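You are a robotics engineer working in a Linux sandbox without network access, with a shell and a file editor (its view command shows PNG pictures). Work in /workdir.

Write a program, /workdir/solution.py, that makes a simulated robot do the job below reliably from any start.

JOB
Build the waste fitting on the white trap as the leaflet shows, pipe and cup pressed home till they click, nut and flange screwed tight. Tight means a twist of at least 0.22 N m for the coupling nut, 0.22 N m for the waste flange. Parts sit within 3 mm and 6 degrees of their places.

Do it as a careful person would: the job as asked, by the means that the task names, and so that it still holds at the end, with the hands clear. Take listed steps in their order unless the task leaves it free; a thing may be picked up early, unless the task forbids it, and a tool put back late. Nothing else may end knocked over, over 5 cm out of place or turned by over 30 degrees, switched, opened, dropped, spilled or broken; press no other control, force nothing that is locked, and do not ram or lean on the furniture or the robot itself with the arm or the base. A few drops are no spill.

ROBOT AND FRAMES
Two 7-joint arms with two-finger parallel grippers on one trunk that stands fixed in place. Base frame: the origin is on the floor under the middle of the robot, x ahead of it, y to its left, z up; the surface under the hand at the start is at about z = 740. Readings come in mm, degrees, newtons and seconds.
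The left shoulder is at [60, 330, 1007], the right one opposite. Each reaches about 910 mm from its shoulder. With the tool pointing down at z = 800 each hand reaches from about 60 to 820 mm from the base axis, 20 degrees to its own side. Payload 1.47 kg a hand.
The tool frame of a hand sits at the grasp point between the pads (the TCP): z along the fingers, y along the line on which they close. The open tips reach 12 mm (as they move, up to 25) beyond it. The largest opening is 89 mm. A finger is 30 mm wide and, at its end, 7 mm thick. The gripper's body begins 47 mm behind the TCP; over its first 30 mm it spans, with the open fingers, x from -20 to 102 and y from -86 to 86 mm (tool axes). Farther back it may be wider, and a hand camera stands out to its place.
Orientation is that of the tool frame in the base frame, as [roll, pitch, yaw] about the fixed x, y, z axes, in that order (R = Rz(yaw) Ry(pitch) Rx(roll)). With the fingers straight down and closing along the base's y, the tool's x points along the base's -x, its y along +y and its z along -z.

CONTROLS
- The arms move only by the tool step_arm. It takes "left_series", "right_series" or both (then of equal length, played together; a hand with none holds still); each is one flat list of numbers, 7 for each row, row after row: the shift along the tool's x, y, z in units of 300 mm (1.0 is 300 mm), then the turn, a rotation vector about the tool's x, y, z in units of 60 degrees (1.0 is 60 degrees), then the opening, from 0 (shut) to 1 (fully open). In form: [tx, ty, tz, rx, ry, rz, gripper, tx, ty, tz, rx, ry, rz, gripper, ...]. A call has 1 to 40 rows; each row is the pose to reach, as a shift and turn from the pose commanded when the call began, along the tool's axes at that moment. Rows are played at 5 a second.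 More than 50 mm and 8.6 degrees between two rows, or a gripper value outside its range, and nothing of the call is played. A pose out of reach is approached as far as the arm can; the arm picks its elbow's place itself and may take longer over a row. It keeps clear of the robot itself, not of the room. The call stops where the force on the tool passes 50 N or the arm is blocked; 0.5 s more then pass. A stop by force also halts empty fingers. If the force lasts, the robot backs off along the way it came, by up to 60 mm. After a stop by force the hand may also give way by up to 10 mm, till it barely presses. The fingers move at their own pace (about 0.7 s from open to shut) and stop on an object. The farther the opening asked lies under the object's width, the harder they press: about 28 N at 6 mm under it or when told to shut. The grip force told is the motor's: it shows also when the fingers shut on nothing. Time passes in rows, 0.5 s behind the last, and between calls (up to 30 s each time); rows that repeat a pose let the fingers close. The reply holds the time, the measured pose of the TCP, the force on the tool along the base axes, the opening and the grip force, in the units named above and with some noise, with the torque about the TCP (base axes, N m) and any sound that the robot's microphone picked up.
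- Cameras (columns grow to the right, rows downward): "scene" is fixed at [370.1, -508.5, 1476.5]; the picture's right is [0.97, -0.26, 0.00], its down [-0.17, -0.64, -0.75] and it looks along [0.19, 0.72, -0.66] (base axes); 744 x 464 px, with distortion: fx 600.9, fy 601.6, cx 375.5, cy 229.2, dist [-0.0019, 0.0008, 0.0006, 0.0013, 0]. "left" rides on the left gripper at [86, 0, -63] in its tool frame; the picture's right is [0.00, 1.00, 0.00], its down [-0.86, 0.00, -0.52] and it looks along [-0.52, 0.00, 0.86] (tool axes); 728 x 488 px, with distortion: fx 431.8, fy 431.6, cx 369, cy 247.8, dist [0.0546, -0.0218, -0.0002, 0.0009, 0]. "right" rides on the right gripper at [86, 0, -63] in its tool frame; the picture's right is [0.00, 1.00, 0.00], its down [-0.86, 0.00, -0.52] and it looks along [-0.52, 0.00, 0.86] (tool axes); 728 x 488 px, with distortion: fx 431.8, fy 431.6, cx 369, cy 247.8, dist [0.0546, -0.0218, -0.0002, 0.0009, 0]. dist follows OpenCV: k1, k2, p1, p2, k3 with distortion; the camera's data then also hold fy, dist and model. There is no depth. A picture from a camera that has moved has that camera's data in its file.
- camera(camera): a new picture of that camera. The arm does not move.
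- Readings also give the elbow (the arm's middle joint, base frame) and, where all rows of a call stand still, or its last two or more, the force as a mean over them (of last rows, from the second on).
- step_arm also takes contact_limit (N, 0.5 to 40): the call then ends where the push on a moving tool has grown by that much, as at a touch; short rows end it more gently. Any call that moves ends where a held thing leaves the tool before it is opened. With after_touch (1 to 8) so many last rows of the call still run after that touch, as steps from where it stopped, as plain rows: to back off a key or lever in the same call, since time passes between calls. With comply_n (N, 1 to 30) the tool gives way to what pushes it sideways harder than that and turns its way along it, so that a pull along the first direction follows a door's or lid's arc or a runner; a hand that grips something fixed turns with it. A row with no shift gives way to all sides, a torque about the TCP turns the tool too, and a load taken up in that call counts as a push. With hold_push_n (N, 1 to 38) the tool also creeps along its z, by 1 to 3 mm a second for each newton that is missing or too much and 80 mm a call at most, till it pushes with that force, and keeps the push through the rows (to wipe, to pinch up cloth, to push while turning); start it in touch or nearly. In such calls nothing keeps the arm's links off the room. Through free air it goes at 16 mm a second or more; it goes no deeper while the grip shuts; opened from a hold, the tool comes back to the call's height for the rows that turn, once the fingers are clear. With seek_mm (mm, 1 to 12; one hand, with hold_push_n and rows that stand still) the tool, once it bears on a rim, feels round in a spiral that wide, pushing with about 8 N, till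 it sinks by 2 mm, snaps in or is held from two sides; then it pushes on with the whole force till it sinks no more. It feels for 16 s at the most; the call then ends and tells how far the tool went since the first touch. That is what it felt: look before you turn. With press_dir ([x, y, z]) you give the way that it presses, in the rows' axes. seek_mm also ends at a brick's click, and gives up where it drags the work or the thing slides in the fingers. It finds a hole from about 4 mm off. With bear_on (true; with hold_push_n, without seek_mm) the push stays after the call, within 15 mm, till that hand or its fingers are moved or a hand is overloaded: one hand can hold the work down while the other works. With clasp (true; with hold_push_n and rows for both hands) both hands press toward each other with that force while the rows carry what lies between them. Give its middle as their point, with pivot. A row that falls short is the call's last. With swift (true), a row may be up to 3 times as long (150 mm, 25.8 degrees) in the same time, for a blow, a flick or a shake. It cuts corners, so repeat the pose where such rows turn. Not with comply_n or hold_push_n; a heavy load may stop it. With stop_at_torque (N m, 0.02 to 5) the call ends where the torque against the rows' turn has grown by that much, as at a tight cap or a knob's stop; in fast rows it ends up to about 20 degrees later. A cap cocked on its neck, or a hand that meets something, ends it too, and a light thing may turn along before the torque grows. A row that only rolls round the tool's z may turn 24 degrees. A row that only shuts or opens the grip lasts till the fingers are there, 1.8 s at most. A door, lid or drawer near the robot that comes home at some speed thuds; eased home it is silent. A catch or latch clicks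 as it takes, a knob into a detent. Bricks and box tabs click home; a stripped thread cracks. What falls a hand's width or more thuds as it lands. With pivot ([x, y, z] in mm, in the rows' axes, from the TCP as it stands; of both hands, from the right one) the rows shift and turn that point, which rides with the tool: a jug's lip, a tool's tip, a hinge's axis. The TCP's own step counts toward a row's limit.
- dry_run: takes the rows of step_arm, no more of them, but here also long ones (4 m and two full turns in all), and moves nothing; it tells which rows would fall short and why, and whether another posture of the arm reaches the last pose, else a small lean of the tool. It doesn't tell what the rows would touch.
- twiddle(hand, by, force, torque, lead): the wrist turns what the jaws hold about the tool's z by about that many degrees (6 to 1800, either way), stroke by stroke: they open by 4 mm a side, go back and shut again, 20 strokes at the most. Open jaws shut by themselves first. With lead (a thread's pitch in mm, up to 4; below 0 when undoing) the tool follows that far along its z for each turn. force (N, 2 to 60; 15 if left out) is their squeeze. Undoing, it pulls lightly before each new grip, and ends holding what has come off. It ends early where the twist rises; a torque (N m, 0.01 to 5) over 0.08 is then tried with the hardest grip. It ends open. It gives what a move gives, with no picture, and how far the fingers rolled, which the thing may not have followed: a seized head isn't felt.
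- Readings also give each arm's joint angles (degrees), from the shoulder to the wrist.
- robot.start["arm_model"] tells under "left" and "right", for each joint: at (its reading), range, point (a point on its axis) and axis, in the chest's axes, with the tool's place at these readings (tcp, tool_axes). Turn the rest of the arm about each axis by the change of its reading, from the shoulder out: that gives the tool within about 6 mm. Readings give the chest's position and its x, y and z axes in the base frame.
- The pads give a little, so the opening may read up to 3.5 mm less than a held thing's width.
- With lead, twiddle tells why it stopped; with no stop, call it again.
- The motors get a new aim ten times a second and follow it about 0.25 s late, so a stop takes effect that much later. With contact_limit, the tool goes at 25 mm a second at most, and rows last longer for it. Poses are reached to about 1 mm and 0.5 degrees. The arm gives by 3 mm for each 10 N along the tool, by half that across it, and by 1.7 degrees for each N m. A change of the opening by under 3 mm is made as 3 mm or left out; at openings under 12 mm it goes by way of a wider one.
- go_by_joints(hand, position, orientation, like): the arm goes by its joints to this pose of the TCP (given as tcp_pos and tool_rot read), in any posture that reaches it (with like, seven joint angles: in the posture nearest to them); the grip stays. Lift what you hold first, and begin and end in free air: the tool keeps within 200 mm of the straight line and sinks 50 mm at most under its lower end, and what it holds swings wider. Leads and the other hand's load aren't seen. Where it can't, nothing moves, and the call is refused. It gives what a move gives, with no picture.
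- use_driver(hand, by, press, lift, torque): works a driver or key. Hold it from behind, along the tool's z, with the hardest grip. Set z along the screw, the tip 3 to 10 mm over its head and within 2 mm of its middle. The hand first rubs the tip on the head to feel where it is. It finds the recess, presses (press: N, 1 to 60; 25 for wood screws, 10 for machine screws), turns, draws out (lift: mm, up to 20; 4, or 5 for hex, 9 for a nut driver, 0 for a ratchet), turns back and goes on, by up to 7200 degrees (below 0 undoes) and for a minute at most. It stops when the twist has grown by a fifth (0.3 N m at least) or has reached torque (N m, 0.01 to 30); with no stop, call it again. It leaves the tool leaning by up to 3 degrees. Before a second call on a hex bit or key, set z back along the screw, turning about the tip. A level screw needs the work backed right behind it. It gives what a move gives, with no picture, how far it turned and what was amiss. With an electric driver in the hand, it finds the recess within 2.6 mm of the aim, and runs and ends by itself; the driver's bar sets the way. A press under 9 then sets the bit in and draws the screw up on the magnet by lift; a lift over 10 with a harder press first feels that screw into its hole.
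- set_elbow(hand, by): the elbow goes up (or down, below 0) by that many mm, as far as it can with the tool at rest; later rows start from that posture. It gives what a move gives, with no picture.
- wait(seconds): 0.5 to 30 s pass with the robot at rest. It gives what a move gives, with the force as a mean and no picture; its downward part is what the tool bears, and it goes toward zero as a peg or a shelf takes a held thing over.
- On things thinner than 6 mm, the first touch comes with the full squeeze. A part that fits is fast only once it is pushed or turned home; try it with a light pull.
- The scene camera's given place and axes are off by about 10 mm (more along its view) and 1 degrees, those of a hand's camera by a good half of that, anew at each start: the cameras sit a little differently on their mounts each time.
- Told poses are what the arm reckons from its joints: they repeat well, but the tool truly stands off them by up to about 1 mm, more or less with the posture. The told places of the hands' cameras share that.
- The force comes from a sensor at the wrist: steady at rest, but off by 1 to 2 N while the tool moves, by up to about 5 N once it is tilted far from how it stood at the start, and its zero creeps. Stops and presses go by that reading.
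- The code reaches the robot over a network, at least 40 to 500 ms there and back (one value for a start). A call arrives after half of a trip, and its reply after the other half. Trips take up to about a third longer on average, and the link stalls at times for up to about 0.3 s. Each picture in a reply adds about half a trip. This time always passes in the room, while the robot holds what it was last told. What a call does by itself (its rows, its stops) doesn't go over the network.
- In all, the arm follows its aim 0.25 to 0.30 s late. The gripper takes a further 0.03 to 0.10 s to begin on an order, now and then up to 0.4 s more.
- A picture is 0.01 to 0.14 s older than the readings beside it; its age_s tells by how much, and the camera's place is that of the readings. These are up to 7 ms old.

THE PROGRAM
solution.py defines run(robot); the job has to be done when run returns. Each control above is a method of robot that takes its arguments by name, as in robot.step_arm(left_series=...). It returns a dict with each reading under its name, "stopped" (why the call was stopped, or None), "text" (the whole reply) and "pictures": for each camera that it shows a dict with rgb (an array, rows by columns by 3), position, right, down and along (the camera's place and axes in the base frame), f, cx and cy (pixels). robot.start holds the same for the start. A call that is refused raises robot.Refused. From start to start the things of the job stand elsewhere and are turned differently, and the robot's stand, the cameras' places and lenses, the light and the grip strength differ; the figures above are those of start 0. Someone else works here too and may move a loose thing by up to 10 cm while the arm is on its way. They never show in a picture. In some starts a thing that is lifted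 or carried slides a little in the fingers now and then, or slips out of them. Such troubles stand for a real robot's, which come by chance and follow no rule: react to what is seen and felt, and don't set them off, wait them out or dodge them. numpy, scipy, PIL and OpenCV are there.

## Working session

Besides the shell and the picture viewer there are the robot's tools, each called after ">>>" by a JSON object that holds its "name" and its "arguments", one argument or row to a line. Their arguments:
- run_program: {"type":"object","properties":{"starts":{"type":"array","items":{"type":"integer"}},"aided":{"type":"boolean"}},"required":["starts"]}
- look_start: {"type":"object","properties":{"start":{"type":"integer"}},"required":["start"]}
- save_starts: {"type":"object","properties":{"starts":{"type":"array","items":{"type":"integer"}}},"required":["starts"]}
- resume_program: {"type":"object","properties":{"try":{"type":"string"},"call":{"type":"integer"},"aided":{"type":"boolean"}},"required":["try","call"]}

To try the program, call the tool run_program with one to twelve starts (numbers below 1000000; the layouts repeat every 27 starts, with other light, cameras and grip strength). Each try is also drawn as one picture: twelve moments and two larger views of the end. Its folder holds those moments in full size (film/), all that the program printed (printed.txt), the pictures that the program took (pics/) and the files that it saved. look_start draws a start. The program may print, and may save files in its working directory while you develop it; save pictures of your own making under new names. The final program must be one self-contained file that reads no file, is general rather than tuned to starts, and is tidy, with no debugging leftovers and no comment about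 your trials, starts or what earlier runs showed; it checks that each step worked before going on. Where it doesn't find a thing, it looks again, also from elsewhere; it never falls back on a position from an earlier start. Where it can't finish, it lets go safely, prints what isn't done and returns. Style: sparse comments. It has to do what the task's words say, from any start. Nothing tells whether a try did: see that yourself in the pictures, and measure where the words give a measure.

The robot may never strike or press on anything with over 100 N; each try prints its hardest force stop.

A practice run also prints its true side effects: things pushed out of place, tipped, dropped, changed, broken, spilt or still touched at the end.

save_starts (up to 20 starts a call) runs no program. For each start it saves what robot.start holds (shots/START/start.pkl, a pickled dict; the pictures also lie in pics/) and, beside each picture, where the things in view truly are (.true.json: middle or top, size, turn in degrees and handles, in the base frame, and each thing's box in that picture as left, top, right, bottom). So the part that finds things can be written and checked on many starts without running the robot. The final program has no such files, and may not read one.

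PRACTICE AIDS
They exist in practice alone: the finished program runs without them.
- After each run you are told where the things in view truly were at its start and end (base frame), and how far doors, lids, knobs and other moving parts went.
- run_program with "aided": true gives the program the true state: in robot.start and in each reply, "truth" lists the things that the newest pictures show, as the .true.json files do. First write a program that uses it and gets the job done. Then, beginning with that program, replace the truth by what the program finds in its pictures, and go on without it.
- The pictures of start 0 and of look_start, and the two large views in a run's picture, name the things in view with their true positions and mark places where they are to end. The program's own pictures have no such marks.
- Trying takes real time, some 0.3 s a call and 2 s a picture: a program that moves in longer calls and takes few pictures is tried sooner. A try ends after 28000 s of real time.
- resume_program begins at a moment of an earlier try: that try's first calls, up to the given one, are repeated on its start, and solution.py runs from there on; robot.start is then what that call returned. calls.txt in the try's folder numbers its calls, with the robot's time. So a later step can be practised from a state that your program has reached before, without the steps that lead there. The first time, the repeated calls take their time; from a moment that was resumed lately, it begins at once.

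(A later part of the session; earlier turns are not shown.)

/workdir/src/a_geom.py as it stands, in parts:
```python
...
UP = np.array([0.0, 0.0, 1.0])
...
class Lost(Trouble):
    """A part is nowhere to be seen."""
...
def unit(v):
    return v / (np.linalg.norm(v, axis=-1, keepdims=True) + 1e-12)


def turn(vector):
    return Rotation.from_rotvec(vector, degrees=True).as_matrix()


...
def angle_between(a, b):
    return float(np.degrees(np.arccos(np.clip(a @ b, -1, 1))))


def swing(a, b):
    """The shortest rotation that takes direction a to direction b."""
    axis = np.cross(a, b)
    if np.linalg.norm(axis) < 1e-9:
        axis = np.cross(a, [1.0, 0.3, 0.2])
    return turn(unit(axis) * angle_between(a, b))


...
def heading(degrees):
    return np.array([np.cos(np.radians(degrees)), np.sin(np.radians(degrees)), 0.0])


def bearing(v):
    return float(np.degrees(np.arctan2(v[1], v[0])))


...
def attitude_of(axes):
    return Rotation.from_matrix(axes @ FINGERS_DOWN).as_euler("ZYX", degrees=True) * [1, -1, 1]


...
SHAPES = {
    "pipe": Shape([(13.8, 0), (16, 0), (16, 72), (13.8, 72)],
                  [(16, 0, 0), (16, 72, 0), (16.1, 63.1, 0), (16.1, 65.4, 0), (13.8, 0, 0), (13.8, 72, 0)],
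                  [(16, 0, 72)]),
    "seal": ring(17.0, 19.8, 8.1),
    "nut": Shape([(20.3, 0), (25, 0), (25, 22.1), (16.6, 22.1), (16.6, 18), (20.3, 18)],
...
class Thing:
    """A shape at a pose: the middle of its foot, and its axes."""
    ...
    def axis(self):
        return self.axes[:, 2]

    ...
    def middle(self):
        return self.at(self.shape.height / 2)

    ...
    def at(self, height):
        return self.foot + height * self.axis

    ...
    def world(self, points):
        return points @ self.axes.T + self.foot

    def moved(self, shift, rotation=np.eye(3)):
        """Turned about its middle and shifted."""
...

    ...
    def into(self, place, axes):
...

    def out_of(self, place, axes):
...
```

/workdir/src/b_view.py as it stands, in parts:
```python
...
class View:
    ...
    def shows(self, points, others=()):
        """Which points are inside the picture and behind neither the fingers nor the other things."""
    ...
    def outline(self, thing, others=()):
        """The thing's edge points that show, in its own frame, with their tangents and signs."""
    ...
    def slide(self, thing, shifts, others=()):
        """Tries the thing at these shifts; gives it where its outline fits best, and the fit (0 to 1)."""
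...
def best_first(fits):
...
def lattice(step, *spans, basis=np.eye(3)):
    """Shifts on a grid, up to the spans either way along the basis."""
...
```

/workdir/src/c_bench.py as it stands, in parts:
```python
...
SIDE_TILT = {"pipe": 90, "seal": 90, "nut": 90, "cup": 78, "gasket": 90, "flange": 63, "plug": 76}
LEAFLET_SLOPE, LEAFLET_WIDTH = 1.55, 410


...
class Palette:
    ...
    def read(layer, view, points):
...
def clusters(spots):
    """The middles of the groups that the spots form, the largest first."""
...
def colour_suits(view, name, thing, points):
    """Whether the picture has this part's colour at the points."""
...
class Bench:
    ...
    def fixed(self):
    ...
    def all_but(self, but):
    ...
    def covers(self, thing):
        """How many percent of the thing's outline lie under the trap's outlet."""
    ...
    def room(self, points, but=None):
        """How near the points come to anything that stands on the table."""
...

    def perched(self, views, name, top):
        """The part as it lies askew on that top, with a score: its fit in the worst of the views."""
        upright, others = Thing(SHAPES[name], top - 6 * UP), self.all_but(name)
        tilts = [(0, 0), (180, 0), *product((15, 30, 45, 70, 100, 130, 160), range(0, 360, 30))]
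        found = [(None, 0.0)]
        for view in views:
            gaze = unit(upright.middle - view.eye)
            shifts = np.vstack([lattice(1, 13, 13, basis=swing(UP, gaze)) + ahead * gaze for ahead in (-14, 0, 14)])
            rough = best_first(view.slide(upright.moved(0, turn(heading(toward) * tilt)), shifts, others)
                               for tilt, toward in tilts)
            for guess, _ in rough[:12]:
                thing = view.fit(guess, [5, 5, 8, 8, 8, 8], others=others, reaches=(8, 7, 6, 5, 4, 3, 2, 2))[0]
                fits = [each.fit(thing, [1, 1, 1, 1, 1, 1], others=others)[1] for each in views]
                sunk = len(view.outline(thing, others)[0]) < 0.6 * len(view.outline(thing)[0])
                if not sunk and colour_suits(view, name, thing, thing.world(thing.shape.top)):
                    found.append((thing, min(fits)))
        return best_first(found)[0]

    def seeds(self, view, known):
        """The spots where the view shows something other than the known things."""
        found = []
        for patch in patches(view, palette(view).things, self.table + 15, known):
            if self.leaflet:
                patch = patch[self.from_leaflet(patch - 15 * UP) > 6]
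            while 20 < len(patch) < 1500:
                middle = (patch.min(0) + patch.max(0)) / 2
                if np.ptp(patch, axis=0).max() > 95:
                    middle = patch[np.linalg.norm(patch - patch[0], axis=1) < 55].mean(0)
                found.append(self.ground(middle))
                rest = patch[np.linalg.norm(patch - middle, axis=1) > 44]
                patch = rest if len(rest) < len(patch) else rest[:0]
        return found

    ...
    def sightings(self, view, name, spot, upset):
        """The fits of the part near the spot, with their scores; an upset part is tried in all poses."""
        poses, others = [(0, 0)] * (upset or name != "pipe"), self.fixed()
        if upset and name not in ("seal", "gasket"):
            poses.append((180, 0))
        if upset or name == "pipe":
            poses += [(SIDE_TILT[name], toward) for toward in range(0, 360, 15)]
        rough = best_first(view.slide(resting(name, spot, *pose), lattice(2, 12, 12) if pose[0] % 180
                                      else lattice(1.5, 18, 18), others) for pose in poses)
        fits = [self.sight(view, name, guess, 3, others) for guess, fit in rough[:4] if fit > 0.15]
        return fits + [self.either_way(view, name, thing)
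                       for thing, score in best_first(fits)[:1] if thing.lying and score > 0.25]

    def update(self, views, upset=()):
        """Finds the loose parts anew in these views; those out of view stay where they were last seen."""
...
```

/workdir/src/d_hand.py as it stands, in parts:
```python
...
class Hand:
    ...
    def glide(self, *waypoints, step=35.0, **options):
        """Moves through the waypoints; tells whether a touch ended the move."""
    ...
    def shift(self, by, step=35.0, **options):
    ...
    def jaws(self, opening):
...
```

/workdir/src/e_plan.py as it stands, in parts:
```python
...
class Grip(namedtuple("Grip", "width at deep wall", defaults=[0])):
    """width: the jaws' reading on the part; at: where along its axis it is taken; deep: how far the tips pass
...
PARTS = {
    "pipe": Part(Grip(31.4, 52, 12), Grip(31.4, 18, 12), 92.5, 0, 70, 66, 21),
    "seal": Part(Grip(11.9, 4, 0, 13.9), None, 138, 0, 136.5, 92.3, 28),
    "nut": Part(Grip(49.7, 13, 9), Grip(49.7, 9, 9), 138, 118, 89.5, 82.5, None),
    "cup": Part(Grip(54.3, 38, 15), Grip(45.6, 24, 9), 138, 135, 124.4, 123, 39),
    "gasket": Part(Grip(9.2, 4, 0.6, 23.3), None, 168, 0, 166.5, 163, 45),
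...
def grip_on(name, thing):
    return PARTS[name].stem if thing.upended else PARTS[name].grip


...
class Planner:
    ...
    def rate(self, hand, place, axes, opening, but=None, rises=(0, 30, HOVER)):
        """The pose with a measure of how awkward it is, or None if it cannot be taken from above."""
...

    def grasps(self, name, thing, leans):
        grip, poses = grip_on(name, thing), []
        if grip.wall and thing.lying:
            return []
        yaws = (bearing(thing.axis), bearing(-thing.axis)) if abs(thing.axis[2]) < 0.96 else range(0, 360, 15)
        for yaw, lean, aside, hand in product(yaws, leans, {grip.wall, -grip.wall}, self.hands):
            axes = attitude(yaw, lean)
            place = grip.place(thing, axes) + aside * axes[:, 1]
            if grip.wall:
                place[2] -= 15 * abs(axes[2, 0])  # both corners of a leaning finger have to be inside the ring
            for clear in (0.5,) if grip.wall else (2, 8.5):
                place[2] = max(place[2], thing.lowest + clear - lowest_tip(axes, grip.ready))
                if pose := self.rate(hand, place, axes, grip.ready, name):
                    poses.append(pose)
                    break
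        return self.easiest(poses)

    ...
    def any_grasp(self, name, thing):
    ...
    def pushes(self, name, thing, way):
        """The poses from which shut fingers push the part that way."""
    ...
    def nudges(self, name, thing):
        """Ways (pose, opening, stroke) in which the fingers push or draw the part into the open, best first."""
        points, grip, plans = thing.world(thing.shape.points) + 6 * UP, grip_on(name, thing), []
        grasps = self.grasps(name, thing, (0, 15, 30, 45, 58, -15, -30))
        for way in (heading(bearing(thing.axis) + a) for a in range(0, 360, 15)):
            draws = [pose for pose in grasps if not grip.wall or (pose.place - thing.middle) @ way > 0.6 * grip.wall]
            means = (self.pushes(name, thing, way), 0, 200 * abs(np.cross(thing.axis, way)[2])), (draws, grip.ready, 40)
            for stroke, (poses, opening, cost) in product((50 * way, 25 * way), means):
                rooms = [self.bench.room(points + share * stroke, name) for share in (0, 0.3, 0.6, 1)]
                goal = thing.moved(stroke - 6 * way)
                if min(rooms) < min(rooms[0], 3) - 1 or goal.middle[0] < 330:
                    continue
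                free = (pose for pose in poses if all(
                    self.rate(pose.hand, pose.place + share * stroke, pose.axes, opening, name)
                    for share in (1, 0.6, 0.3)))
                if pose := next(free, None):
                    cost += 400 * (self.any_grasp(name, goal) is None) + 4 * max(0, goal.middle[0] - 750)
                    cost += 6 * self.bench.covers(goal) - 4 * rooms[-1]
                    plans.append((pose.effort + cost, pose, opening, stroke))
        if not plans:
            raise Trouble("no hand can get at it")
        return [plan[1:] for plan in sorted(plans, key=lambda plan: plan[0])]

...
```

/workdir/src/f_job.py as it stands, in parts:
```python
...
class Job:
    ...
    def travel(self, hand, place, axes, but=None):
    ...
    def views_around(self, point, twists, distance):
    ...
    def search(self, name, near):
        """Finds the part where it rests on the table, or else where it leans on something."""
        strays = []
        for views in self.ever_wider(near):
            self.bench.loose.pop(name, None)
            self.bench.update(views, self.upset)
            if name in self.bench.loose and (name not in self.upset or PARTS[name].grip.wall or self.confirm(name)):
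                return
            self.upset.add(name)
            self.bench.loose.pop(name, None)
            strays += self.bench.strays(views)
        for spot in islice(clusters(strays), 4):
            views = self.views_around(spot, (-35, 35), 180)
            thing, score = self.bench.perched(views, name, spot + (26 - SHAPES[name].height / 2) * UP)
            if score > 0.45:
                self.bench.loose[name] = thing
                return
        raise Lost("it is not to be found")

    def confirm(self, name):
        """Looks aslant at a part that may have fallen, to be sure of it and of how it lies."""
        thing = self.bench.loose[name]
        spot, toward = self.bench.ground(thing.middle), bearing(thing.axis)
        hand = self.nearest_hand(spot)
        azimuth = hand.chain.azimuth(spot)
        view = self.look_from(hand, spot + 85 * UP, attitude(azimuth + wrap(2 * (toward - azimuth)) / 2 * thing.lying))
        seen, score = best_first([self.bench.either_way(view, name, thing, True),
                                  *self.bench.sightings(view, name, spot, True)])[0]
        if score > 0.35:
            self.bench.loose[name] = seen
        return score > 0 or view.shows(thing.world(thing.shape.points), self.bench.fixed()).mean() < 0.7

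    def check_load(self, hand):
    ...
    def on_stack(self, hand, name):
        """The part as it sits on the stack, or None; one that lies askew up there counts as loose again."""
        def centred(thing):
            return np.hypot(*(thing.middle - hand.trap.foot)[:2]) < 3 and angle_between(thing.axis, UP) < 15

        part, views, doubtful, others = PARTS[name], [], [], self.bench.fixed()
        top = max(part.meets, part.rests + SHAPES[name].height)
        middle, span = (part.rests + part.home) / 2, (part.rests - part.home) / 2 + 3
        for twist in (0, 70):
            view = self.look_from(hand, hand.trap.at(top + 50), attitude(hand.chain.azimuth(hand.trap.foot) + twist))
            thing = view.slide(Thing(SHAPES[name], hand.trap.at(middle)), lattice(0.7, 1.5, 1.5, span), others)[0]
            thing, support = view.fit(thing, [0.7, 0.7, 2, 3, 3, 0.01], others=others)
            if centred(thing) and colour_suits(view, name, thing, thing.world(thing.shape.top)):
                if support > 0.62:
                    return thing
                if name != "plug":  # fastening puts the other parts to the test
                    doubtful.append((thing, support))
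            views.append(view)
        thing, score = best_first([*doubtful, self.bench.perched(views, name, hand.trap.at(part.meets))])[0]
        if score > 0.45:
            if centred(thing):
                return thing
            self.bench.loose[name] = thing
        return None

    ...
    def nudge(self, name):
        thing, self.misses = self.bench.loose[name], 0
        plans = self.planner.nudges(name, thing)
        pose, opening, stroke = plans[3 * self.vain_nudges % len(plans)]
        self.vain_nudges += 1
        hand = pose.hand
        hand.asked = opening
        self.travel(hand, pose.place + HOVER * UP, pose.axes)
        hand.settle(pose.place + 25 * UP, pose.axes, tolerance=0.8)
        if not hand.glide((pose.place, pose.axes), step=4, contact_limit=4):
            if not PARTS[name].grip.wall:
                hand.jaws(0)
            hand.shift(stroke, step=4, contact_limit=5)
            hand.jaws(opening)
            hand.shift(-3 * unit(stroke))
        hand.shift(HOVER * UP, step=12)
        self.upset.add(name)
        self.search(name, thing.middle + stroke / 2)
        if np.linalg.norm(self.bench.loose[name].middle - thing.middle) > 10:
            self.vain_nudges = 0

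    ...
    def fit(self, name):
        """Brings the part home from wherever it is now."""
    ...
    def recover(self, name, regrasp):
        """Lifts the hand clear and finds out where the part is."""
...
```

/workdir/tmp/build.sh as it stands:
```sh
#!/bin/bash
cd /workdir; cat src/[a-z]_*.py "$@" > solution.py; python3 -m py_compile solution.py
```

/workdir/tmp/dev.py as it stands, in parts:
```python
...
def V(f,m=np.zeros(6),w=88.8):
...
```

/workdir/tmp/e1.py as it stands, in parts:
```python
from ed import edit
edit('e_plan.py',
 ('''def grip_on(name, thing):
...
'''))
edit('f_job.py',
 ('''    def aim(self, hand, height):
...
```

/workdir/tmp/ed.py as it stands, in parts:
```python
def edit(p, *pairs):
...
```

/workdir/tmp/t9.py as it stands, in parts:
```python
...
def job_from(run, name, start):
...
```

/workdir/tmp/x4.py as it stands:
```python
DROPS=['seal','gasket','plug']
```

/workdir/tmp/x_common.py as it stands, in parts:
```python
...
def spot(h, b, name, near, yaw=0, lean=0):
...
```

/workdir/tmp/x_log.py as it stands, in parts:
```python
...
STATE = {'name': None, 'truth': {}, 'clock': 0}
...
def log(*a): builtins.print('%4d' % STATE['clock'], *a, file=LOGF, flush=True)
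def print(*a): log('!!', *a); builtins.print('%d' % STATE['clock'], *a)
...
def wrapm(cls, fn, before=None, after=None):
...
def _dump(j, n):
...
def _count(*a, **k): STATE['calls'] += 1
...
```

```bash
cd /workdir/tmp && python3 - <<'EOF'
from ed import edit
edit('c_bench.py',
('''LEAFLET_SLOPE, LEAFLET_WIDTH''' + ''' = 1.55, 410
''', '''RINGS = "seal", "gasket"
LEAFLET_SLOPE, LEAFLET_WIDTH = 1.55, 410
'''),
('''        if upset and name not in ("seal", "gasket"):''', '''        if upset and name not in RINGS:'''),
('''        tilts = [(0, 0), (180, 0), *product((15, 30, 45, 70, 100, 130, 160), range(0, 360, 30))]
''', '''        tilts = [(0, 0), *product((15, 30, 45, 70), range(0, 360, 15 if name in RINGS else 30))]
        if name not in RINGS:
            tilts += [(180, 0), *product((100, 130, 160), range(0, 360, 30))]
'''))
edit('e_plan.py',
('''    return PARTS[name].stem if thing.upended else PARTS[name].grip''',
 '''    return PARTS[name].stem if thing.upended and name not in RINGS else PARTS[name].grip'''),
('''    def grasps(self, name, thing, leans):
        grip, poses = grip_on(name, thing), []''', '''    def grasps(self, name, thing, leans, grip=None):
        grip, poses = grip or grip_on(name, thing), []'''),
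('''        """Ways (pose, opening, stroke) in which''', '''        if not plans:''',
'''        """Ways (pose, openings before and during the stroke, stroke) to get the part into the open, best first."""
        points, grip, plans = thing.world(thing.shape.points) + 6 * UP, grip_on(name, thing), []
        grasps = self.grasps(name, thing, (0, 15, 30, 45, 58, -15, -30))
        across = Grip(2 * thing.shape.radius, grip.at + 10, 14)
        pinches = self.grasps(name, thing, (0, 20, -20), across) if grip.wall else []
        for way in (heading(bearing(thing.axis) + a) for a in range(0, 360, 15)):
            draws = [pose for pose in grasps if not grip.wall or (pose.place - thing.middle) @ way > 0.6 * grip.wall]
            means = ((self.pushes(name, thing, way), (0, 0), 200 * abs(np.cross(thing.axis, way)[2])),
                     (draws, (grip.ready, grip.ready if grip.wall else 0), 40),
                     (pinches, (across.ready, across.width - 4), 60 - 400 * np.hypot(*thing.axis[:2])))
            for stroke, (poses, openings, cost) in product((50 * way, 25 * way), means):
                rooms = [self.bench.room(points + share * stroke, name) for share in (0, 0.3, 0.6, 1)]
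                goal = thing.moved(stroke - 6 * way)
                if min(rooms) < min(rooms[0], 3) - 1 or goal.middle[0] < 330:
                    continue
                free = (pose for pose in poses if all(
                    self.rate(pose.hand, pose.place + share * stroke, pose.axes, openings[0], name)
                    for share in (1, 0.6, 0.3)))
                if pose := next(free, None):
                    cost += 400 * (self.any_grasp(name, goal) is None) + 4 * max(0, goal.middle[0] - 750)
                    cost += 6 * self.bench.covers(goal) - 4 * rooms[-1]
                    plans.append((pose.effort + cost, pose, openings, stroke))
'''))
edit('f_job.py',
('''(name not in self.upset or PARTS[name].grip.wall or self.confirm(name)):''', '''(name not in self.upset or self.confirm(name) or name in RINGS):'''),
('''        for spot in islice(clusters(strays), 4):''', '''    def confirm''', '''        if not any(self.leans_at(name, spot) for spot in islice(clusters(strays), 4)):
            raise Lost("it is not to be found")

    def leans_at(self, name, spot):
        """Looks from two sides whether the part lies askew at the spot."""
        views = self.views_around(spot, (-35, 35), 180)
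        thing, score = self.bench.perched(views, name, spot + (26 - SHAPES[name].height / 2) * UP)
        if score > 0.52:
            self.bench.loose[name] = thing
        return score > 0.52

'''),
('''        return score > 0 or view.shows(thing.world(thing.shape.points), self.bench.fixed()).mean() < 0.7
''', '''        hidden = view.shows(thing.world(thing.shape.points), self.bench.fixed()).mean() < 0.7
        return score < 0.5 and self.leans_at(name, spot) or score > 0 or hidden
'''),
('''        pose, opening, stroke = plans[''', '''        pose, (opening, shut), stroke = plans['''),
('''            if not PARTS[name].grip.wall:
                hand.jaws(0)
            hand.shift(stroke''', '''            hand.jaws(shut)
            hand.shift(stroke'''))
EOF
cat > t24.py <<'EOF'
from t9 import *
import re
from at import pic
for s in (220,221,225,226,227):
    run='085_start%d'%s
    j=job_from(run,'gasket',s); b=j.bench
    lines=[l for l in open('/workdir/runs/%s/log.txt'%run)]
    calls=[float(l.split()[1]) for l in open('/workdir/runs/%s/calls.txt'%run) if 'camera' in l]
    fs=sorted([f for f in glob.glob('/workdir/runs/%s/pics/*.png'%run) if not f.split('/')[-1].startswith('000')],key=lambda f:int(f.split('/')[-1].split('_')[0]))
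    print(run,len(fs),len(calls))
    if len(fs)!=len(calls): continue
    for l in [l for l in lines if 'perched' in l][:4]:
        t=float(l[:4]); k=max(i for i,c in enumerate(calls) if c<t+1)
        vs=[V(f,j.hands['right' in f].mount) for f in fs[k-1:k+1]]
        pl,ax,_=vs[1].hand; spot=pl+ax[:,2]*(b.table-pl[2])/ax[2,2]
        t0=time.time(); th,sc=b.perched(vs,'gasket',spot+21.5*UP)
        print(l.strip(),'\n    ->',spot-b.trap.foot,round(sc,2),th and (th.middle-b.trap.foot,round(angle_between(th.axis,UP))),round(time.time()-t0))
        if sc>0.52 and l is [l for l in lines if 'perched' in l][0]:
            b.loose['gasket']=th
            try:
                for p,o,st in j.planner.nudges('gasket',th)[:3]: print('      ',p.hand.side,p.place-th.middle,attitude_of(p.axes),o,st,'axis',th.axis)
            except Trouble as e: print(e)
            del b.loose['gasket']
EOF
time python3 t24.py
```

```text
085_start220 114 114
309   perched 0.79 [-27.  192.7  18.8] err [ 0.3 -0.2 -1.1] tilt 37/37 
    -> [-39.36 191.74   0.  ] 0.8 (array([-26.95, 192.73,  18.78]), 37) 7
       left [-3.66  4.31 15.21] [-49.66  -0.     0.  ] (np.float64(71.0), np.float64(52.0)) [-41.13  28.44   0.  ] axis [-0.39  0.45  0.8 ]
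       left [-3.66  4.31 15.21] [-49.66  -0.     0.  ] (np.float64(71.0), np.float64(52.0)) [-47.08  16.82   0.  ] axis [-0.39  0.45  0.8 ]
       left [-3.66  4.31 15.21] [-49.66  -0.     0.  ] (np.float64(71.0), np.float64(52.0)) [-32.37  38.11   0.  ] axis [-0.39  0.45  0.8 ]
501   perched 0.47 [-22.9 192.9  36.7] err [ 1.4  2.9 16.8] tilt 45/37 
    -> [-10.52 202.6    0.  ] 0.5 (array([-23.61, 191.66,  28.6 ]), 40) 6
684   perched 0.44 [-20.2 189.2  26.5] err [ 4.1 -0.7  6.6] tilt 32/37 
    -> [ -6.13 205.21   0.  ] 0.45 (array([-21.47, 193.74,  35.6 ]), 47) 7
696   perched 0.39 [-29.3 185.6   9.3] err [ -5.   -4.3 -10.6] tilt 48/37 
    -> [-38.25 168.66   0.  ] 0.37 (array([-28.54, 184.65,  13.34]), 45) 6
085_start221 344 344
398   perched 0.82 [-101.4  177.6   20.5] err [-0.3  1.3 -0.8] tilt 38/38 
    -> [-88.59 179.72   0.  ] 0.82 (array([-101.36,  176.91,   20.21]), 38) 7
       left [ 3.66 -4.5  15.1 ] [-50.9  -0.    0. ] (np.float64(71.0), np.float64(52.0)) [ 31.53 -38.8    0.  ] axis [ 0.38 -0.47  0.79]
       left [ 3.66 -4.5  15.1 ] [-50.9  -0.    0. ] (np.float64(71.0), np.float64(52.0)) [ 20.42 -45.64   0.  ] axis [ 0.38 -0.47  0.79]
       left [ 3.66 -4.5  15.1 ] [-50.9  -0.    0. ] (np.float64(71.0), np.float64(52.0)) [ 40.5  -29.32   0.  ] axis [ 0.38 -0.47  0.79]
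715   perched 0.86 [-101.9  165.4   19.6] err [ 0.3  0.1 -0.7] tilt 37/37 
    -> [-100.22  160.59    0.  ] 0.86 (array([-101.88,  165.37,   19.6 ]), 37) 7
889   perched 0.87 [-102.  166.   20.] err [ 0.2  0.7 -0.3] tilt 37/37 
    -> [-96.54 162.88   0.  ] 0.59 (array([-101.76,  165.25,   19.84]), 37) 5
1058   perched 0.85 [-101.8  165.2   19.7] err [ 0.3 -0.1 -0.6] tilt 37/37 
    -> [-101.03  161.11    0.  ] 0.54 (array([-102.66,  166.59,   21.91]), 32) 5
085_start225 261 261
387   perched 0.74 [109.4 166.2  19.9] err [-1.1 -0.8 -0.4] tilt 37/37 
    -> [107.22 176.1    0.  ] 0.74 (array([109.3 , 166.49,  20.05]), 37) 7
       left [-2.72  5.02 15.17] [-61.54  -0.     0.  ] (np.float64(71.0), np.float64(52.0)) [-23.83  43.96   0.  ] axis [-0.29  0.53  0.8 ]
       left [-2.72  5.02 15.17] [-61.54  -0.     0.  ] (np.float64(71.0), np.float64(52.0)) [-11.64  48.63   0.  ] axis [-0.29  0.53  0.8 ]
       left [-2.72  5.02 15.17] [-61.54  -0.     0.  ] (np.float64(71.0), np.float64(52.0)) [-34.39  36.29   0.  ] axis [-0.29  0.53  0.8 ]
562   perched 0.70 [107.3 194.6  19.2] err [-1.2 -0.4 -1. ] tilt 37/37 
    -> [111.1 203.    0. ] 0.0 None 5
719   perched 0.69 [107.2 194.7  19.2] err [-1.3 -0.3 -1. ] tilt 37/37 
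    -> [112.28 201.61   0.  ] 0.7 (array([107.25, 194.74,  19.27]), 37) 8
876   perched 0.69 [107.3 194.4  19.2] err [-1.2 -0.6 -1. ] tilt 37/37 
    -> [110.72 202.46   0.  ] 0.69 (array([107.3 , 194.45,  19.27]), 37) 8
085_start226 74 74
421   perched 0.78 [109.  199.4  18.6] err [0.2 0.3 0.4] tilt 31/31 
    -> [109.76 198.87   0.  ] 0.78 (array([109.  , 199.37,  18.56]), 31) 8
       left [ 3.51 -3.43 15.71] [-44.31  -0.     0.  ] (np.float64(71.0), np.float64(52.0)) [ 35.78 -34.92   0.  ] axis [ 0.37 -0.36  0.86]
       left [ 3.51 -3.43 15.71] [-44.31  -0.     0.  ] (np.float64(71.0), np.float64(52.0)) [ 25.52 -43.     0.  ] axis [ 0.37 -0.36  0.86]
       left [ 3.51 -3.43 15.71] [-44.31  -0.     0.  ] (np.float64(71.0), np.float64(52.0)) [ 43.6  -24.47   0.  ] axis [ 0.37 -0.36  0.86]
085_start227 862 862
318   perched 0.73 [-125.4   94.4   19.4] err [ 0.8 -0.1 -1. ] tilt 37/37 
    -> [-114.39   96.57    0.  ] 0.73 (array([-125.43,   94.36,   18.61]), 37) 6
       right [ 1.3   5.51 15.2 ] [76.69 -0.    0.  ] (np.float64(71.0), np.float64(52.0)) [11.51 48.66  0.  ] axis [0.14 0.58 0.8 ]
       right [ 1.3   5.51 15.2 ] [76.69 -0.    0.  ] (np.float64(71.0), np.float64(52.0)) [-1.47 49.98  0.  ] axis [0.14 0.58 0.8 ]
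       right [ 1.3   5.51 15.2 ] [76.69 -0.    0.  ] (np.float64(71.0), np.float64(52.0)) [23.71 44.02  0.  ] axis [0.14 0.58 0.8 ]
535   perched 0.70 [-132.8  120.6   18.5] err [ 0.4  0.1 -1.9] tilt 36/37 
    -> [-130.29  122.71    0.  ] 0.69 (array([-132.96,  120.72,   19.57]), 37) 8
726   perched 0.50 [-139.9  103.3   18.1] err [ 1.3 -2.2 -3.3] tilt 35/38 
    -> [-147.77  107.22    0.  ] 0.55 (array([-141.35,  104.74,    6.62]), 36) 7
907   perched 0.69 [-139.   100.2   19.1] err [ 0.2 -0.3 -2.4] tilt 37/38 
    -> [-132.36  108.32    0.  ] 0.67 (array([-138.74,  101.65,   15.95]), 37) 7
real	2m20.112s
user	2m8.798s
sys	0m10.118s
```

```bash
cd /workdir/tmp && cp ../src/c_bench.py c_bench_before_depth.py && python3 - <<'EOF'
from ed import edit
edit('c_bench.py',
('''    def perched(self, views, name, top):''', '''    def seeds(self''', '''    def perched(self, views, name, top, span):
        """The part as it lies askew near that top, with a score: its fit in the worse of the two views."""
        upright, others = Thing(SHAPES[name], top - 6 * UP), self.all_but(name)
        tilts = [(0, 0), *product((15, 30, 45, 70), range(0, 360, 20 if name in RINGS else 30))]
        if name not in RINGS:
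            tilts += [(180, 0), *product((100, 130, 160), range(0, 360, 30))]
        found = [(None, 0.0)]
        for view, second in views, views[::-1]:
            gaze = unit(upright.middle - view.eye)
            shifts = np.vstack([lattice(1, span, span, basis=swing(UP, gaze)) + ahead * gaze for ahead in (-14, 0, 14)])
            rough = best_first(view.slide(upright.moved(0, turn(heading(toward) * tilt)), shifts, others)
                               for tilt, toward in tilts)
            for guess, _ in rough[:12]:
                thing = view.fit(guess, [5, 5, 8, 8, 8, 8], others=others, reaches=(8, 7, 6, 5, 4, 3, 2, 2))[0]
                thing = second.slide(thing, np.arange(-16, 17)[:, None] * unit(thing.middle - view.eye), others)[0]
                fits = [each.fit(thing, [1, 1, 1, 1, 1, 1], others=others)[1] for each in views]
                sunk = len(view.outline(thing, others)[0]) < 0.6 * len(view.outline(thing)[0])
                if not sunk and colour_suits(view, name, thing, thing.world(thing.shape.top)):
                    found.append((thing, min(fits)))
        return best_first(found)[0]

'''))
edit('f_job.py',
('''spot + (26 - SHAPES[name].height / 2) * UP)''', '''spot + (26 - SHAPES[name].height / 2) * UP, 23)'''),
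('''hand.trap.at(part.meets))])[0]''', '''hand.trap.at(part.meets), 13)])[0]'''))
EOF
sed -i 's/spot+21.5\*UP)/spot+21.5*UP,23)/; s/if sc>0.52 and/if 0 and/' t24.py; time python3 t24.py
```

```text
085_start220 114 114
309   perched 0.79 [-27.  192.7  18.8] err [ 0.3 -0.2 -1.1] tilt 37/37 
    -> [-39.36 191.74   0.  ] 0.79 (array([-27.41, 193.23,  20.18]), 37) 14
501   perched 0.47 [-22.9 192.9  36.7] err [ 1.4  2.9 16.8] tilt 45/37 
    -> [-10.52 202.6    0.  ] 0.76 (array([-23.99, 190.14,  18.83]), 36) 13
684   perched 0.44 [-20.2 189.2  26.5] err [ 4.1 -0.7  6.6] tilt 32/37 
    -> [ -6.13 205.21   0.  ] 0.79 (array([-23.82, 190.1 ,  21.04]), 37) 14
696   perched 0.39 [-29.3 185.6   9.3] err [ -5.   -4.3 -10.6] tilt 48/37 
    -> [-38.25 168.66   0.  ] 0.82 (array([-23.97, 190.52,  19.05]), 36) 14
085_start221 344 344
398   perched 0.82 [-101.4  177.6   20.5] err [-0.3  1.3 -0.8] tilt 38/38 
    -> [-88.59 179.72   0.  ] 0.81 (array([-101.34,  177.02,   22.39]), 37) 13
715   perched 0.86 [-101.9  165.4   19.6] err [ 0.3  0.1 -0.7] tilt 37/37 
    -> [-100.22  160.59    0.  ] 0.85 (array([-101.96,  165.43,   21.59]), 37) 15
889   perched 0.87 [-102.  166.   20.] err [ 0.2  0.7 -0.3] tilt 37/37 
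    -> [-96.54 162.88   0.  ] 0.47 (array([-98.9 , 166.1 ,   4.61]), 13) 11
1058   perched 0.85 [-101.8  165.2   19.7] err [ 0.3 -0.1 -0.6] tilt 37/37 
    -> [-101.03  161.11    0.  ] 0.61 (array([-102.12,  165.44,   25.72]), 37) 11
085_start225 261 261
387   perched 0.74 [109.4 166.2  19.9] err [-1.1 -0.8 -0.4] tilt 37/37 
    -> [107.22 176.1    0.  ] 0.72 (array([109.23, 166.49,  21.04]), 37) 14
562   perched 0.70 [107.3 194.6  19.2] err [-1.2 -0.4 -1. ] tilt 37/37 
    -> [111.1 203.    0. ] 0.0 None 9
719   perched 0.69 [107.2 194.7  19.2] err [-1.3 -0.3 -1. ] tilt 37/37 
    -> [112.28 201.61   0.  ] 0.69 (array([107.18, 194.9 ,  21.13]), 37) 17
876   perched 0.69 [107.3 194.4  19.2] err [-1.2 -0.6 -1. ] tilt 37/37 
    -> [110.72 202.46   0.  ] 0.69 (array([107.26, 194.53,  20.26]), 37) 16
085_start226 74 74
421   perched 0.78 [109.  199.4  18.6] err [0.2 0.3 0.4] tilt 31/31 
    -> [109.76 198.87   0.  ] 0.78 (array([109.  , 199.37,  18.56]), 31) 16
085_start227 862 862
318   perched 0.73 [-125.4   94.4   19.4] err [ 0.8 -0.1 -1. ] tilt 37/37 
    -> [-114.39   96.57    0.  ] 0.74 (array([-125.68,   94.59,   19.84]), 37) 14
535   perched 0.70 [-132.8  120.6   18.5] err [ 0.4  0.1 -1.9] tilt 36/37 
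    -> [-130.29  122.71    0.  ] 0.69 (array([-132.79,  120.58,   19.67]), 36) 16
726   perched 0.50 [-139.9  103.3   18.1] err [ 1.3 -2.2 -3.3] tilt 35/38 
    -> [-147.77  107.22    0.  ] 0.54 (array([-140.18,  103.65,   21.36]), 30) 14
907   perched 0.69 [-139.   100.2   19.1] err [ 0.2 -0.3 -2.4] tilt 37/38 
    -> [-132.36  108.32    0.  ] 0.68 (array([-138.38,  100.11,   19.64]), 37) 14
real	3m55.753s
user	3m23.434s
sys	0m30.606s
```

```bash
cd /workdir && cat > tmp/x_prop2.py <<'EOF'

_complete = Job.complete
OUT = []
wrapm(Bench, 'perched', after=lambda b, r, *a: STATE.update(perch=round(float(r[1]), 2)))
def _complete2(j, name):
    robot = j.robot; STATE['name'] = name
    rng = np.random.default_rng(int(abs(robot.start['left_tcp_pos'][0] * 10 + j.hands[0].mount[0] * 1000)) + len(name))
    if PROBE and name in j.bench.loose:
        saved = j.bench.loose.pop(name); r = j.on_stack(j.active, name)
        OUT.append('%s absent %s%s' % (name, STATE['perch'], ' FALSE' if r or name in j.bench.loose else '')); j.bench.loose[name] = saved
    t = None
    if name in DROPS and name in j.bench.loose:
        try:
            j.search(name, j.bench.loose[name].middle)
            thing = j.bench.loose[name]; grip = Grip(2 * thing.shape.radius, 4, 3) if name in RINGS else PARTS[name].grip
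            g = j.planner.grasps(name, thing, (0,), grip)[0]; hand = g.hand; hand.asked = grip.ready
            j.travel(hand, g.place + 40 * UP, g.axes); hand.glide((g.place, g.axes), step=4, contact_limit=4)
            hand.jaws(grip.width - 4); log('pinch w', hand.opening); hand.held = hand.last_held = thing.into(hand.place, hand.axes); del j.bench.loose[name]
            hand.shift(60 * UP, step=15)
            for _ in range(400):
                other = str(rng.choice([k for k in j.bench.loose if k not in RINGS] + ['trap']))
                o = j.bench.trap if other == 'trap' else j.bench.loose[other]
                top = 50 if other == 'trap' else o.shape.height
                foot = np.r_[o.middle[:2], 740 + top + 8] + heading(rng.uniform(0, 360)) * (o.shape.radius + rng.uniform(-6, 12) + 25 * (other == 'trap'))
                axes = turn(UP * rng.uniform(0, 360)) @ swing(hand.held.axis, UP)
                spot = foot - axes @ hand.held.foot
                p = j.planner.rate(hand, spot, axes, hand.opening + 16)
                if p and p.effort < 90 and j.bench.room(hand.held.out_of(spot, axes).world(hand.held.shape.points)) > 4: break
            j.travel(hand, spot + 60 * UP, axes); hand.glide((spot, axes), step=10)
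            hand.held = None; hand.jaws(hand.opening + 16); hand.shift(40 * UP)
        except (Trouble, robot.Refused, IndexError) as e: log('!! in drop', e)
        j.upset.add(name); _dump(j, name + '2')
        t = [t for t in robot.camera(camera='scene')['truth'] if t['name'].endswith(name)]; _count(); t = t[0] if t else dict(centre=[0, 0, 0], tilt='?')
        log('landed', t['centre'], t['tilt'])
        try: j.recover(name, False)
        except Trouble as e: log('!!', e)
    t0 = STATE['clock']; ok = _complete(j, name)
    if t: OUT.append('%s on %s z%s t%s %s %ds' % (name, locals().get('other'), t['centre'][2] - 740, t['tilt'], ok, STATE['clock'] - t0))
    if not ok or name == 'plug': builtins.print(' | '.join(OUT))
    return ok
Job.complete = _complete2
EOF
echo "DROPS=['seal','gasket']; PROBE=True" > tmp/x4.py; tmp/build.sh tmp/x_log.py tmp/x4.py tmp/x_prop2.py; rm -rf runs/085_start22[1237]/pics; df -h . | tail -1
```

```text
/dev/vda        252G  2.2G   80G   3% /
```

>>> {"name": "run_program", "arguments": {
  "starts": [228,229,230,231,232,233],
  "aided": true
}}

```text
start 228: the program ran to its end; ended at 1208 s after 608 calls; force stops 0; side effects: none; picture: runs/086_start228/film.png
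truly, at the start (base frame, mm): pipe seal middle [685.0, 281.0, 744.0], turned 79.0 degrees; waste gasket middle [561.0, -95.0, 744.0], turned 105.0 degrees; basin plug middle [643.0, -42.0, 755.0], turned -70.0 degrees; tail pipe middle [538.0, 141.0, 756.0], turned 142.0 degrees; coupling nut middle [754.0, 262.0, 751.0], turned -166.0 degrees; waste cup middle [555.0, 251.0, 762.0], turned 152.0 degrees; waste flange middle [442.0, -75.0, 754.0], turned -75.0 degrees
truly, at the end (base frame, mm): waste gasket middle [650.0, 100.0, 908.0], turned 131.0 degrees; basin plug middle [650.0, 99.0, 916.0], turned -168.0 degrees; tail pipe middle [650.0, 100.0, 842.0], turned 133.0 degrees; coupling nut middle [650.0, 100.0, 833.0], turned 144.0 degrees; waste cup middle [650.0, 100.0, 886.0], turned 123.0 degrees; waste flange middle [650.0, 100.0, 906.0], turned -65.0 degrees
485 cup: it is no longer where it was
657 gasket: the other hand did not get it
685 gasket: the other hand did not get it
784 gasket: the other hand did not get it
813 gasket: the other hand did not get it
1079 plug: it slipped out of the fingers
pipe absent 0.34 | seal absent 0.0 | seal on cup z4.0 t0 True 95s | nut absent 0.28 | cup absent 0.28 | gasket absent 0.0 | gasket on plug z4.0 t0 True 314s | flange absent 0.36 | plug absent 0.32
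1208 the waste fitting is built

start 229: the program ran to its end; ended at 900 s after 437 calls; force stops 0; side effects: none; picture: runs/086_start229/film.png
truly, at the start (base frame, mm): pipe seal middle [455.0, 342.0, 744.0], turned 70.0 degrees; waste gasket middle [519.0, -9.0, 744.0], turned -168.0 degrees; basin plug middle [577.0, -182.0, 755.0], turned 87.0 degrees; tail pipe middle [757.0, 410.0, 756.0], turned -56.0 degrees; coupling nut middle [677.0, 300.0, 751.0], turned -116.0 degrees; waste cup middle [563.0, 245.0, 762.0], turned 139.0 degrees; waste flange middle [672.0, -42.0, 754.0], turned 155.0 degrees
truly, at the end (base frame, mm): waste gasket middle [600.0, 100.0, 908.0], turned -147.0 degrees; basin plug middle [600.0, 100.0, 916.0], turned 118.0 degrees; tail pipe middle [600.0, 100.0, 842.0], turned 59.0 degrees; coupling nut middle [600.0, 100.0, 833.0], turned -147.0 degrees; waste cup middle [600.0, 100.0, 886.0], turned 137.0 degrees; waste flange middle [600.0, 100.0, 906.0], turned 149.0 degrees
832 plug: it slipped out of the fingers
pipe absent 0.22 | seal absent 0.0 | seal on nut z4.0 t0 True 111s | nut absent 0.29 | cup absent 0.24 | gasket absent 0.0 | gasket on plug z4.0 t0 True 76s | flange absent 0.35 | plug absent 0.34
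899 the waste fitting is built

start 230: the program ran to its end; ended at 752 s after 354 calls; force stops 0; side effects: wa seal is still touched; picture: runs/086_start230/film.png
truly, at the start (base frame, mm): pipe seal middle [496.0, 194.0, 744.0], turned 169.0 degrees; waste gasket middle [693.0, 47.0, 744.0], turned 70.0 degrees; basin plug middle [752.0, -102.0, 755.0], turned -120.0 degrees; tail pipe middle [416.0, 197.0, 756.0], turned -91.0 degrees; coupling nut middle [482.0, 81.0, 751.0], turned 17.0 degrees; waste cup middle [638.0, -98.0, 762.0], turned -113.0 degrees; waste flange middle [587.0, -215.0, 754.0], turned -28.0 degrees
truly, at the end (base frame, mm): pipe seal middle [420.0, -1.0, 768.0], turned 162.0 degrees; waste gasket middle [693.0, 47.0, 744.0], turned 70.0 degrees; coupling nut middle [482.0, 81.0, 751.0], turned 17.0 degrees; waste cup middle [638.0, -98.0, 762.0], turned -113.0 degrees
273 seal: the other hand did not get it
304 seal: the other hand did not get it
400 seal: the other hand did not get it
429 seal: the other hand did not get it
465 seal: it sticks to the finger
495 seal: the other hand did not get it
531 seal: it sticks to the finger
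554 seal: the other hand did not get it
590 seal: it sticks to the finger
617 seal: the other hand did not get it
653 seal: it sticks to the finger
680 seal: the other hand did not get it
pipe absent 0.3 | seal absent 0.0 | seal on nut z4.0 t0 False 453s
713 letting go: it sticks to the finger
732 letting go: it sticks to the finger
752 letting go: it sticks to the finger
752 not fitted: seal, nut, cup, gasket, flange, plug

start 231: the program ran to its end; ended at 709 s after 321 calls; force stops 0; side effects: wa seal is still touched; picture: runs/086_start231/film.png
truly, at the start (base frame, mm): pipe seal middle [552.0, -9.0, 744.0], turned -93.0 degrees; waste gasket middle [634.0, -167.0, 744.0], turned 172.0 degrees; basin plug middle [673.0, -285.0, 755.0], turned 38.0 degrees; tail pipe middle [747.0, 221.0, 756.0], turned -139.0 degrees; coupling nut middle [550.0, -82.0, 751.0], turned -116.0 degrees; waste cup middle [684.0, 138.0, 762.0], turned -172.0 degrees; waste flange middle [439.0, -32.0, 754.0], turned -65.0 degrees
truly, at the end (base frame, mm): pipe seal middle [501.0, 42.0, 767.0], turned -91.0 degrees; waste gasket middle [634.0, -167.0, 744.0], turned 172.0 degrees; basin plug middle [673.0, -285.0, 755.0], turned 38.0 degrees; tail pipe middle [650.0, 0.0, 842.0], turned 74.0 degrees; coupling nut middle [550.0, -82.0, 751.0], turned -116.0 degrees; waste cup middle [684.0, 138.0, 762.0], turned -172.0 degrees; waste flange middle [439.0, -32.0, 754.0], turned -65.0 degrees; leaflet middle [937.0, -47.0, 873.0], turned -93.0 degrees
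281 seal: the other hand did not get it
313 seal: the other hand did not get it
350 seal: it sticks to the finger
378 seal: the other hand did not get it
415 seal: it sticks to the finger
443 seal: the other hand did not get it
480 seal: it sticks to the finger
508 seal: the other hand did not get it
545 seal: it sticks to the finger
572 seal: the other hand did not get it
609 seal: it sticks to the finger
635 seal: the other hand did not get it
pipe absent 0.32 | seal absent 0.0 | seal on nut z4.0 t0 False 396s
669 letting go: it sticks to the finger
688 letting go: it sticks to the finger
708 letting go: it sticks to the finger
708 not fitted: seal, nut, cup, gasket, flange, plug

start 232: the program ran to its end; ended at 922 s after 447 calls; force stops 0; side effects: none; picture: runs/086_start232/film.png
truly, at the start (base frame, mm): pipe seal middle [547.0, 158.0, 744.0], turned 41.0 degrees; waste gasket middle [449.0, 133.0, 744.0], turned 42.0 degrees; basin plug middle [644.0, -276.0, 755.0], turned 136.0 degrees; tail pipe middle [359.0, 85.0, 756.0], turned 4.0 degrees; coupling nut middle [557.0, 263.0, 751.0], turned 122.0 degrees; waste cup middle [593.0, -173.0, 762.0], turned 167.0 degrees; waste flange middle [499.0, -25.0, 754.0], turned 41.0 degrees; leaflet middle [819.0, 138.0, 873.0], turned -97.0 degrees
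truly, at the end (base frame, mm): waste gasket middle [601.0, 50.0, 908.0], turned 46.0 degrees; basin plug middle [600.0, 49.0, 916.0], turned 165.0 degrees; tail pipe middle [600.0, 50.0, 842.0], turned -59.0 degrees; coupling nut middle [600.0, 50.0, 833.0], turned 84.0 degrees; waste cup middle [600.0, 50.0, 886.0], turned -174.0 degrees; waste flange middle [600.0, 50.0, 906.0], turned 79.0 degrees
862 plug: it slipped out of the fingers
pipe absent 0.22 | seal absent 0.0 | seal on flange z4.0 t0 True 105s | nut absent 0.29 | cup absent 0.29 | gasket absent 0.0 | gasket on flange z4.0 t0 True 68s | flange absent 0.35 | plug absent 0.32
921 the waste fitting is built

start 233: the program ran to its end; ended at 934 s after 463 calls; force stops 0; side effects: none; picture: runs/086_start233/film.png
truly, at the start (base frame, mm): pipe seal middle [485.0, 70.0, 744.0], turned 94.0 degrees; waste gasket middle [391.0, -205.0, 744.0], turned -110.0 degrees; basin plug middle [761.0, -301.0, 755.0], turned -52.0 degrees; tail pipe middle [476.0, 226.0, 756.0], turned 159.0 degrees; coupling nut middle [526.0, -122.0, 751.0], turned -108.0 degrees; waste cup middle [669.0, 214.0, 762.0], turned -155.0 degrees; waste flange middle [624.0, -138.0, 754.0], turned 152.0 degrees
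truly, at the end (base frame, mm): waste gasket middle [601.0, 50.0, 908.0], turned -72.0 degrees; tail pipe middle [600.0, 50.0, 842.0], turned 133.0 degrees; coupling nut middle [600.0, 50.0, 833.0], turned -118.0 degrees; waste cup middle [600.0, 50.0, 886.0], turned -168.0 degrees; waste flange middle [600.0, 50.0, 906.0], turned 172.0 degrees
pipe absent 0.23 | seal absent 0.0 | seal on plug z4.0 t0 True 108s | nut absent 0.31 | cup absent 0.41 | gasket absent 0.0 | gasket on flange z4.0 t0 True 81s | flange absent 0.37 | plug absent 0.28
934 the waste fitting is built
```

```bash
cd /workdir && cp tmp/solution_final1.py solution.py
```

```text
(no output)
```

```bash
cd /workdir && for s in 228 229 231 232; do echo "--- $s"; grep -E "pinch|in drop|landed|confirm|perched|nudge|hand over|left the tool" runs/086_start$s/log.txt | cut -c1-170 | head -22; done; grep -A22 "state seal2" runs/086_start231/log.txt | cut -c1-170; grep -B12 -m2 "sticks" runs/086_start231/log.txt | cut -c1-170
```

```text
--- 228
 186 pinch w 36.0
 195 landed [686.0, 276.0, 744.0] 0
 234   confirm True turned 0 [0.24, 0.26] err [0. 0. 0.] tilt 0/0
 544   >> ['stopped in row 4 (left hand): the held thing left the tool']
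 578 pinch w 52.4
 589 landed [559.0, -94.0, 744.0] 0
 616   confirm True turned 180 [0.0, 0.13] err [-0.2 -0.4  0.4] tilt 180/0
 631 hand over
 657 hand over
 739   confirm True turned 180 [0.14, 0.14] err [0.3 0.5 0.6] tilt 180/0
 763 hand over
 784 hand over
 867   confirm True turned 0 [0.14, 0.0] err [0.1 0.7 0.4] tilt 0/0
 935   perched 0.36 [  2.6  -1.2 163.8] err [211.  173.7 149.7] tilt 160/0
1079   >> ['heard: thud', 'stopped in row 5 (left hand): the held thing left the tool']
1102   confirm True turned 1 [0.67, 0.32] err [-0.3  0.1  0.2] tilt 76/75
1137   confirm True turned 1 [0.67, 0.0] err [-1.  -0.2  0.2] tilt 76/75
--- 229
 194 pinch w 36.7
 202 landed [461.0, 354.0, 744.0] 0
 225   confirm True turned 0 [0.3, 0.29] err [-0.2 -0.1  0.1] tilt 0/0
 568 pinch w 51.8
 577 landed [520.0, -8.0, 744.0] 0
 604   confirm True turned 0 [0.0, 0.12] err [0.5 0.1 0.3] tilt 0/0
 832   >> ['stopped in row 4 (left hand): the held thing left the tool']
 856   confirm True turned 0 [0.31, 0.31] err [ 0.   0.8 -0.7] tilt 0/0
--- 231
 207 pinch w 35.9
 215 landed [554.0, -7.0, 744.0] 0
 239   confirm True turned 180 [0.0, 0.0] err [-0.7 -1.  -0.7] tilt 180/0
 258 hand over
 281 hand over
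 351 hand over
 417 hand over
 481 hand over
 546 hand over
 610 hand over
--- 232
 195 pinch w 36.0
 206 landed [550.0, 157.0, 744.0] 0
 249   confirm True turned 0 [0.25, 0.22] err [-0.9  0.6  0.1] tilt 0/0
 566   >> ['stopped in row 5 (right hand): the held thing left the tool']
 596 pinch w 52.5
 605 landed [452.0, 130.0, 744.0] 0
 637   confirm True turned 0 [0.0, 0.0] err [-0.3 -0.2  0.6] tilt 0/0
 862   >> ['stopped in row 4 (right hand): the held thing left the tool']
 884   confirm True turned 0 [0.41, 0.33] err [ 0.3 -0.1 -0.6] tilt 0/0
 215 state seal2 after call 102
 215 landed [554.0, -7.0, 744.0] 0
 224   stack None 0.25 
 235 loose seal(552,-7) gasket(634,-166) nut(549,-82) flange(438,-33) cup(683,137) plug(673,-285)
 239   confirm True turned 180 [0.0, 0.0] err [-0.7 -1.  -0.7] tilt 180/0
 239 state seal after call 114
 239 == seal
 239 take right [543.5   1.8 768.3] [45. -0.  0.] effort 1
 249   touch True low corner 1.1 [-0.3  0.   0.2]
 257   shut w 11.5 low corner 5.2 [-0.3 -0.2  0.2]
 258   load [-0.2 -0.2  0.8] turn 0.2 [0.81, 0.83] w 11.5 err [ 0.2 -1.3 -0.7] tilt 180/0
 258 hand over
 264   load [-0.2  0.1 -0.1] turn 0.1 [0.78, 0.78] w 11.5 err [-0.3  0.1 -0.1] tilt 80/100
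 281 !! seal: the other hand did not get it
 281 == seal
 281 hand over
 282   repose [  94.  -60.  -79.  138.   31.   38. -102.]
 291   repose [-25.  12.  34. 134.  99.  87. -55.]
 294   load [-0.2 -0.1  0.3] turn 0.1 [0.81, 0.8] w 11.1 err [-0.5  0.4  0.4] tilt 80/100
 295   repose [-51. -29.  30. 132.  14.  75. -28.]
 313 !! seal: the other hand did not get it
 313 lay down
 318   repose [  85.  -23.  -79.  134.   67.   65. -125.]
 281 hand over
 282   repose [  94.  -60.  -79.  138.   31.   38. -102.]
 291   repose [-25.  12.  34. 134.  99.  87. -55.]
 294   load [-0.2 -0.1  0.3] turn 0.1 [0.81, 0.8] w 11.1 err [-0.5  0.4  0.4] tilt 80/100
 295   repose [-51. -29.  30. 132.  14.  75. -28.]
 313 !! seal: the other hand did not get it
 313 lay down
 318   repose [  85.  -23.  -79.  134.   67.   65. -125.]
 337   let go r [491.   50.6 769.2] [46.  0. -0.] w11.1 F[0.  0.  0.3] [-149.4   41.4    7.9]
 339   push 9  tips [-157.8   52.1    5.1] w 11.1 [0.3 0.6 7.9]
 343   push 2.5  tips [-157.4   52.4    5.3] w 15.5 [-0.8 -0.6  2.6]
 350   shut w 11.1 low corner 28.1 [ 0.1  0.2 -0.2]
 350 !! seal: it sticks to the finger
 351 == seal
 351 hand over
 357   load [-0.4 -0.   0.5] turn 0.2 [0.77, 0.78] w 11.1 err [ 0.3 -0.   0.3] tilt 80/100
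 359   repose [-51. -29.  30. 132.  15.  74. -29.]
 378 !! seal: the other hand did not get it
 378 lay down
 383   repose [  84.  -22.  -79.  134.   68.   66. -125.]
 402   let go r [490.6  50.2 769.3] [45.  0. -0.] w11.1 F[-0.1  0.   0.2] [-149.6   41.     8.5]
 404   push 9  tips [-158.7   52.     5.3] w 11.1 [-1.3 -0.9  9. ]
 408   push 2.5  tips [-158.2   51.8    5.4] w 15.5 [0.1 0.9 2.3]
 415   shut w 11.1 low corner 28.1 [0.  0.1 0. ]
 415 !! seal: it sticks to the finger
```

```bash
cd /workdir && grep -c "sticks" runs/0[5-8]*/log.txt | grep -v ":0"; python3 - <<'EOF'
import glob
for f in sorted(glob.glob('/workdir/runs/0[6-8]*/log.txt')):
    L=open(f).read().split('\n'); name=None
    for i,l in enumerate(L):
        if l[5:7]=='==': name=l[8:]
        if l[5:].startswith('lay down') and name=='seal':
            seg=L[i:i+8]; lg=[s for s in seg if 'let go' in s]
            print(f.split('/')[-2], lg and lg[0].split(' w')[1][:4], [s.split(']')[0].split()[-1] for s in seg if 'push' in s], 'STICK' if any('sticks' in s for s in seg) else '')
EOF
```

```text
runs/064_start134/log.txt:2
runs/067_start161/log.txt:4
runs/073_start193/log.txt:1
runs/085_start223/log.txt:1
runs/086_start230/log.txt:7
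runs/086_start231/log.txt:8
064_start134 11.9 ['2.7', '2.8'] 
067_start161 11.9 ['3.2', '3.2'] STICK
067_start161 [] [] 
073_start190 12.0 ['4.6', '-0.'] 
085_start223 12.0 ['4.1', '4.3'] STICK
085_start224 [] [] 
086_start230 11.5 ['4.9', '0.9'] 
086_start230 11.5 ['4.4', '4.6'] STICK
086_start230 11.5 ['4.4', '4.5'] STICK
086_start230 11.5 ['4.3', '4.3'] STICK
086_start230 11.3 ['4.3', '4.4'] STICK
086_start230 11.3 ['4.4', '4.4'] STICK
086_start230 11.3 ['4.4', '4.5'] STICK
086_start230 11.3 ['4.3', '4.4'] STICK
086_start231 11.1 ['5.1', '5.3'] STICK
086_start231 11.1 ['5.3', '5.4'] STICK
086_start231 11.1 ['5.1', '5.2'] STICK
086_start231 11.1 ['5.', '5.1'] STICK
086_start231 11.1 ['5.2', '5.3'] STICK
086_start231 11.1 ['5.', '5.1'] STICK
086_start231 11.1 ['5.1', '5.2'] STICK
086_start231 11.1 ['5.1', '5.3'] STICK
```

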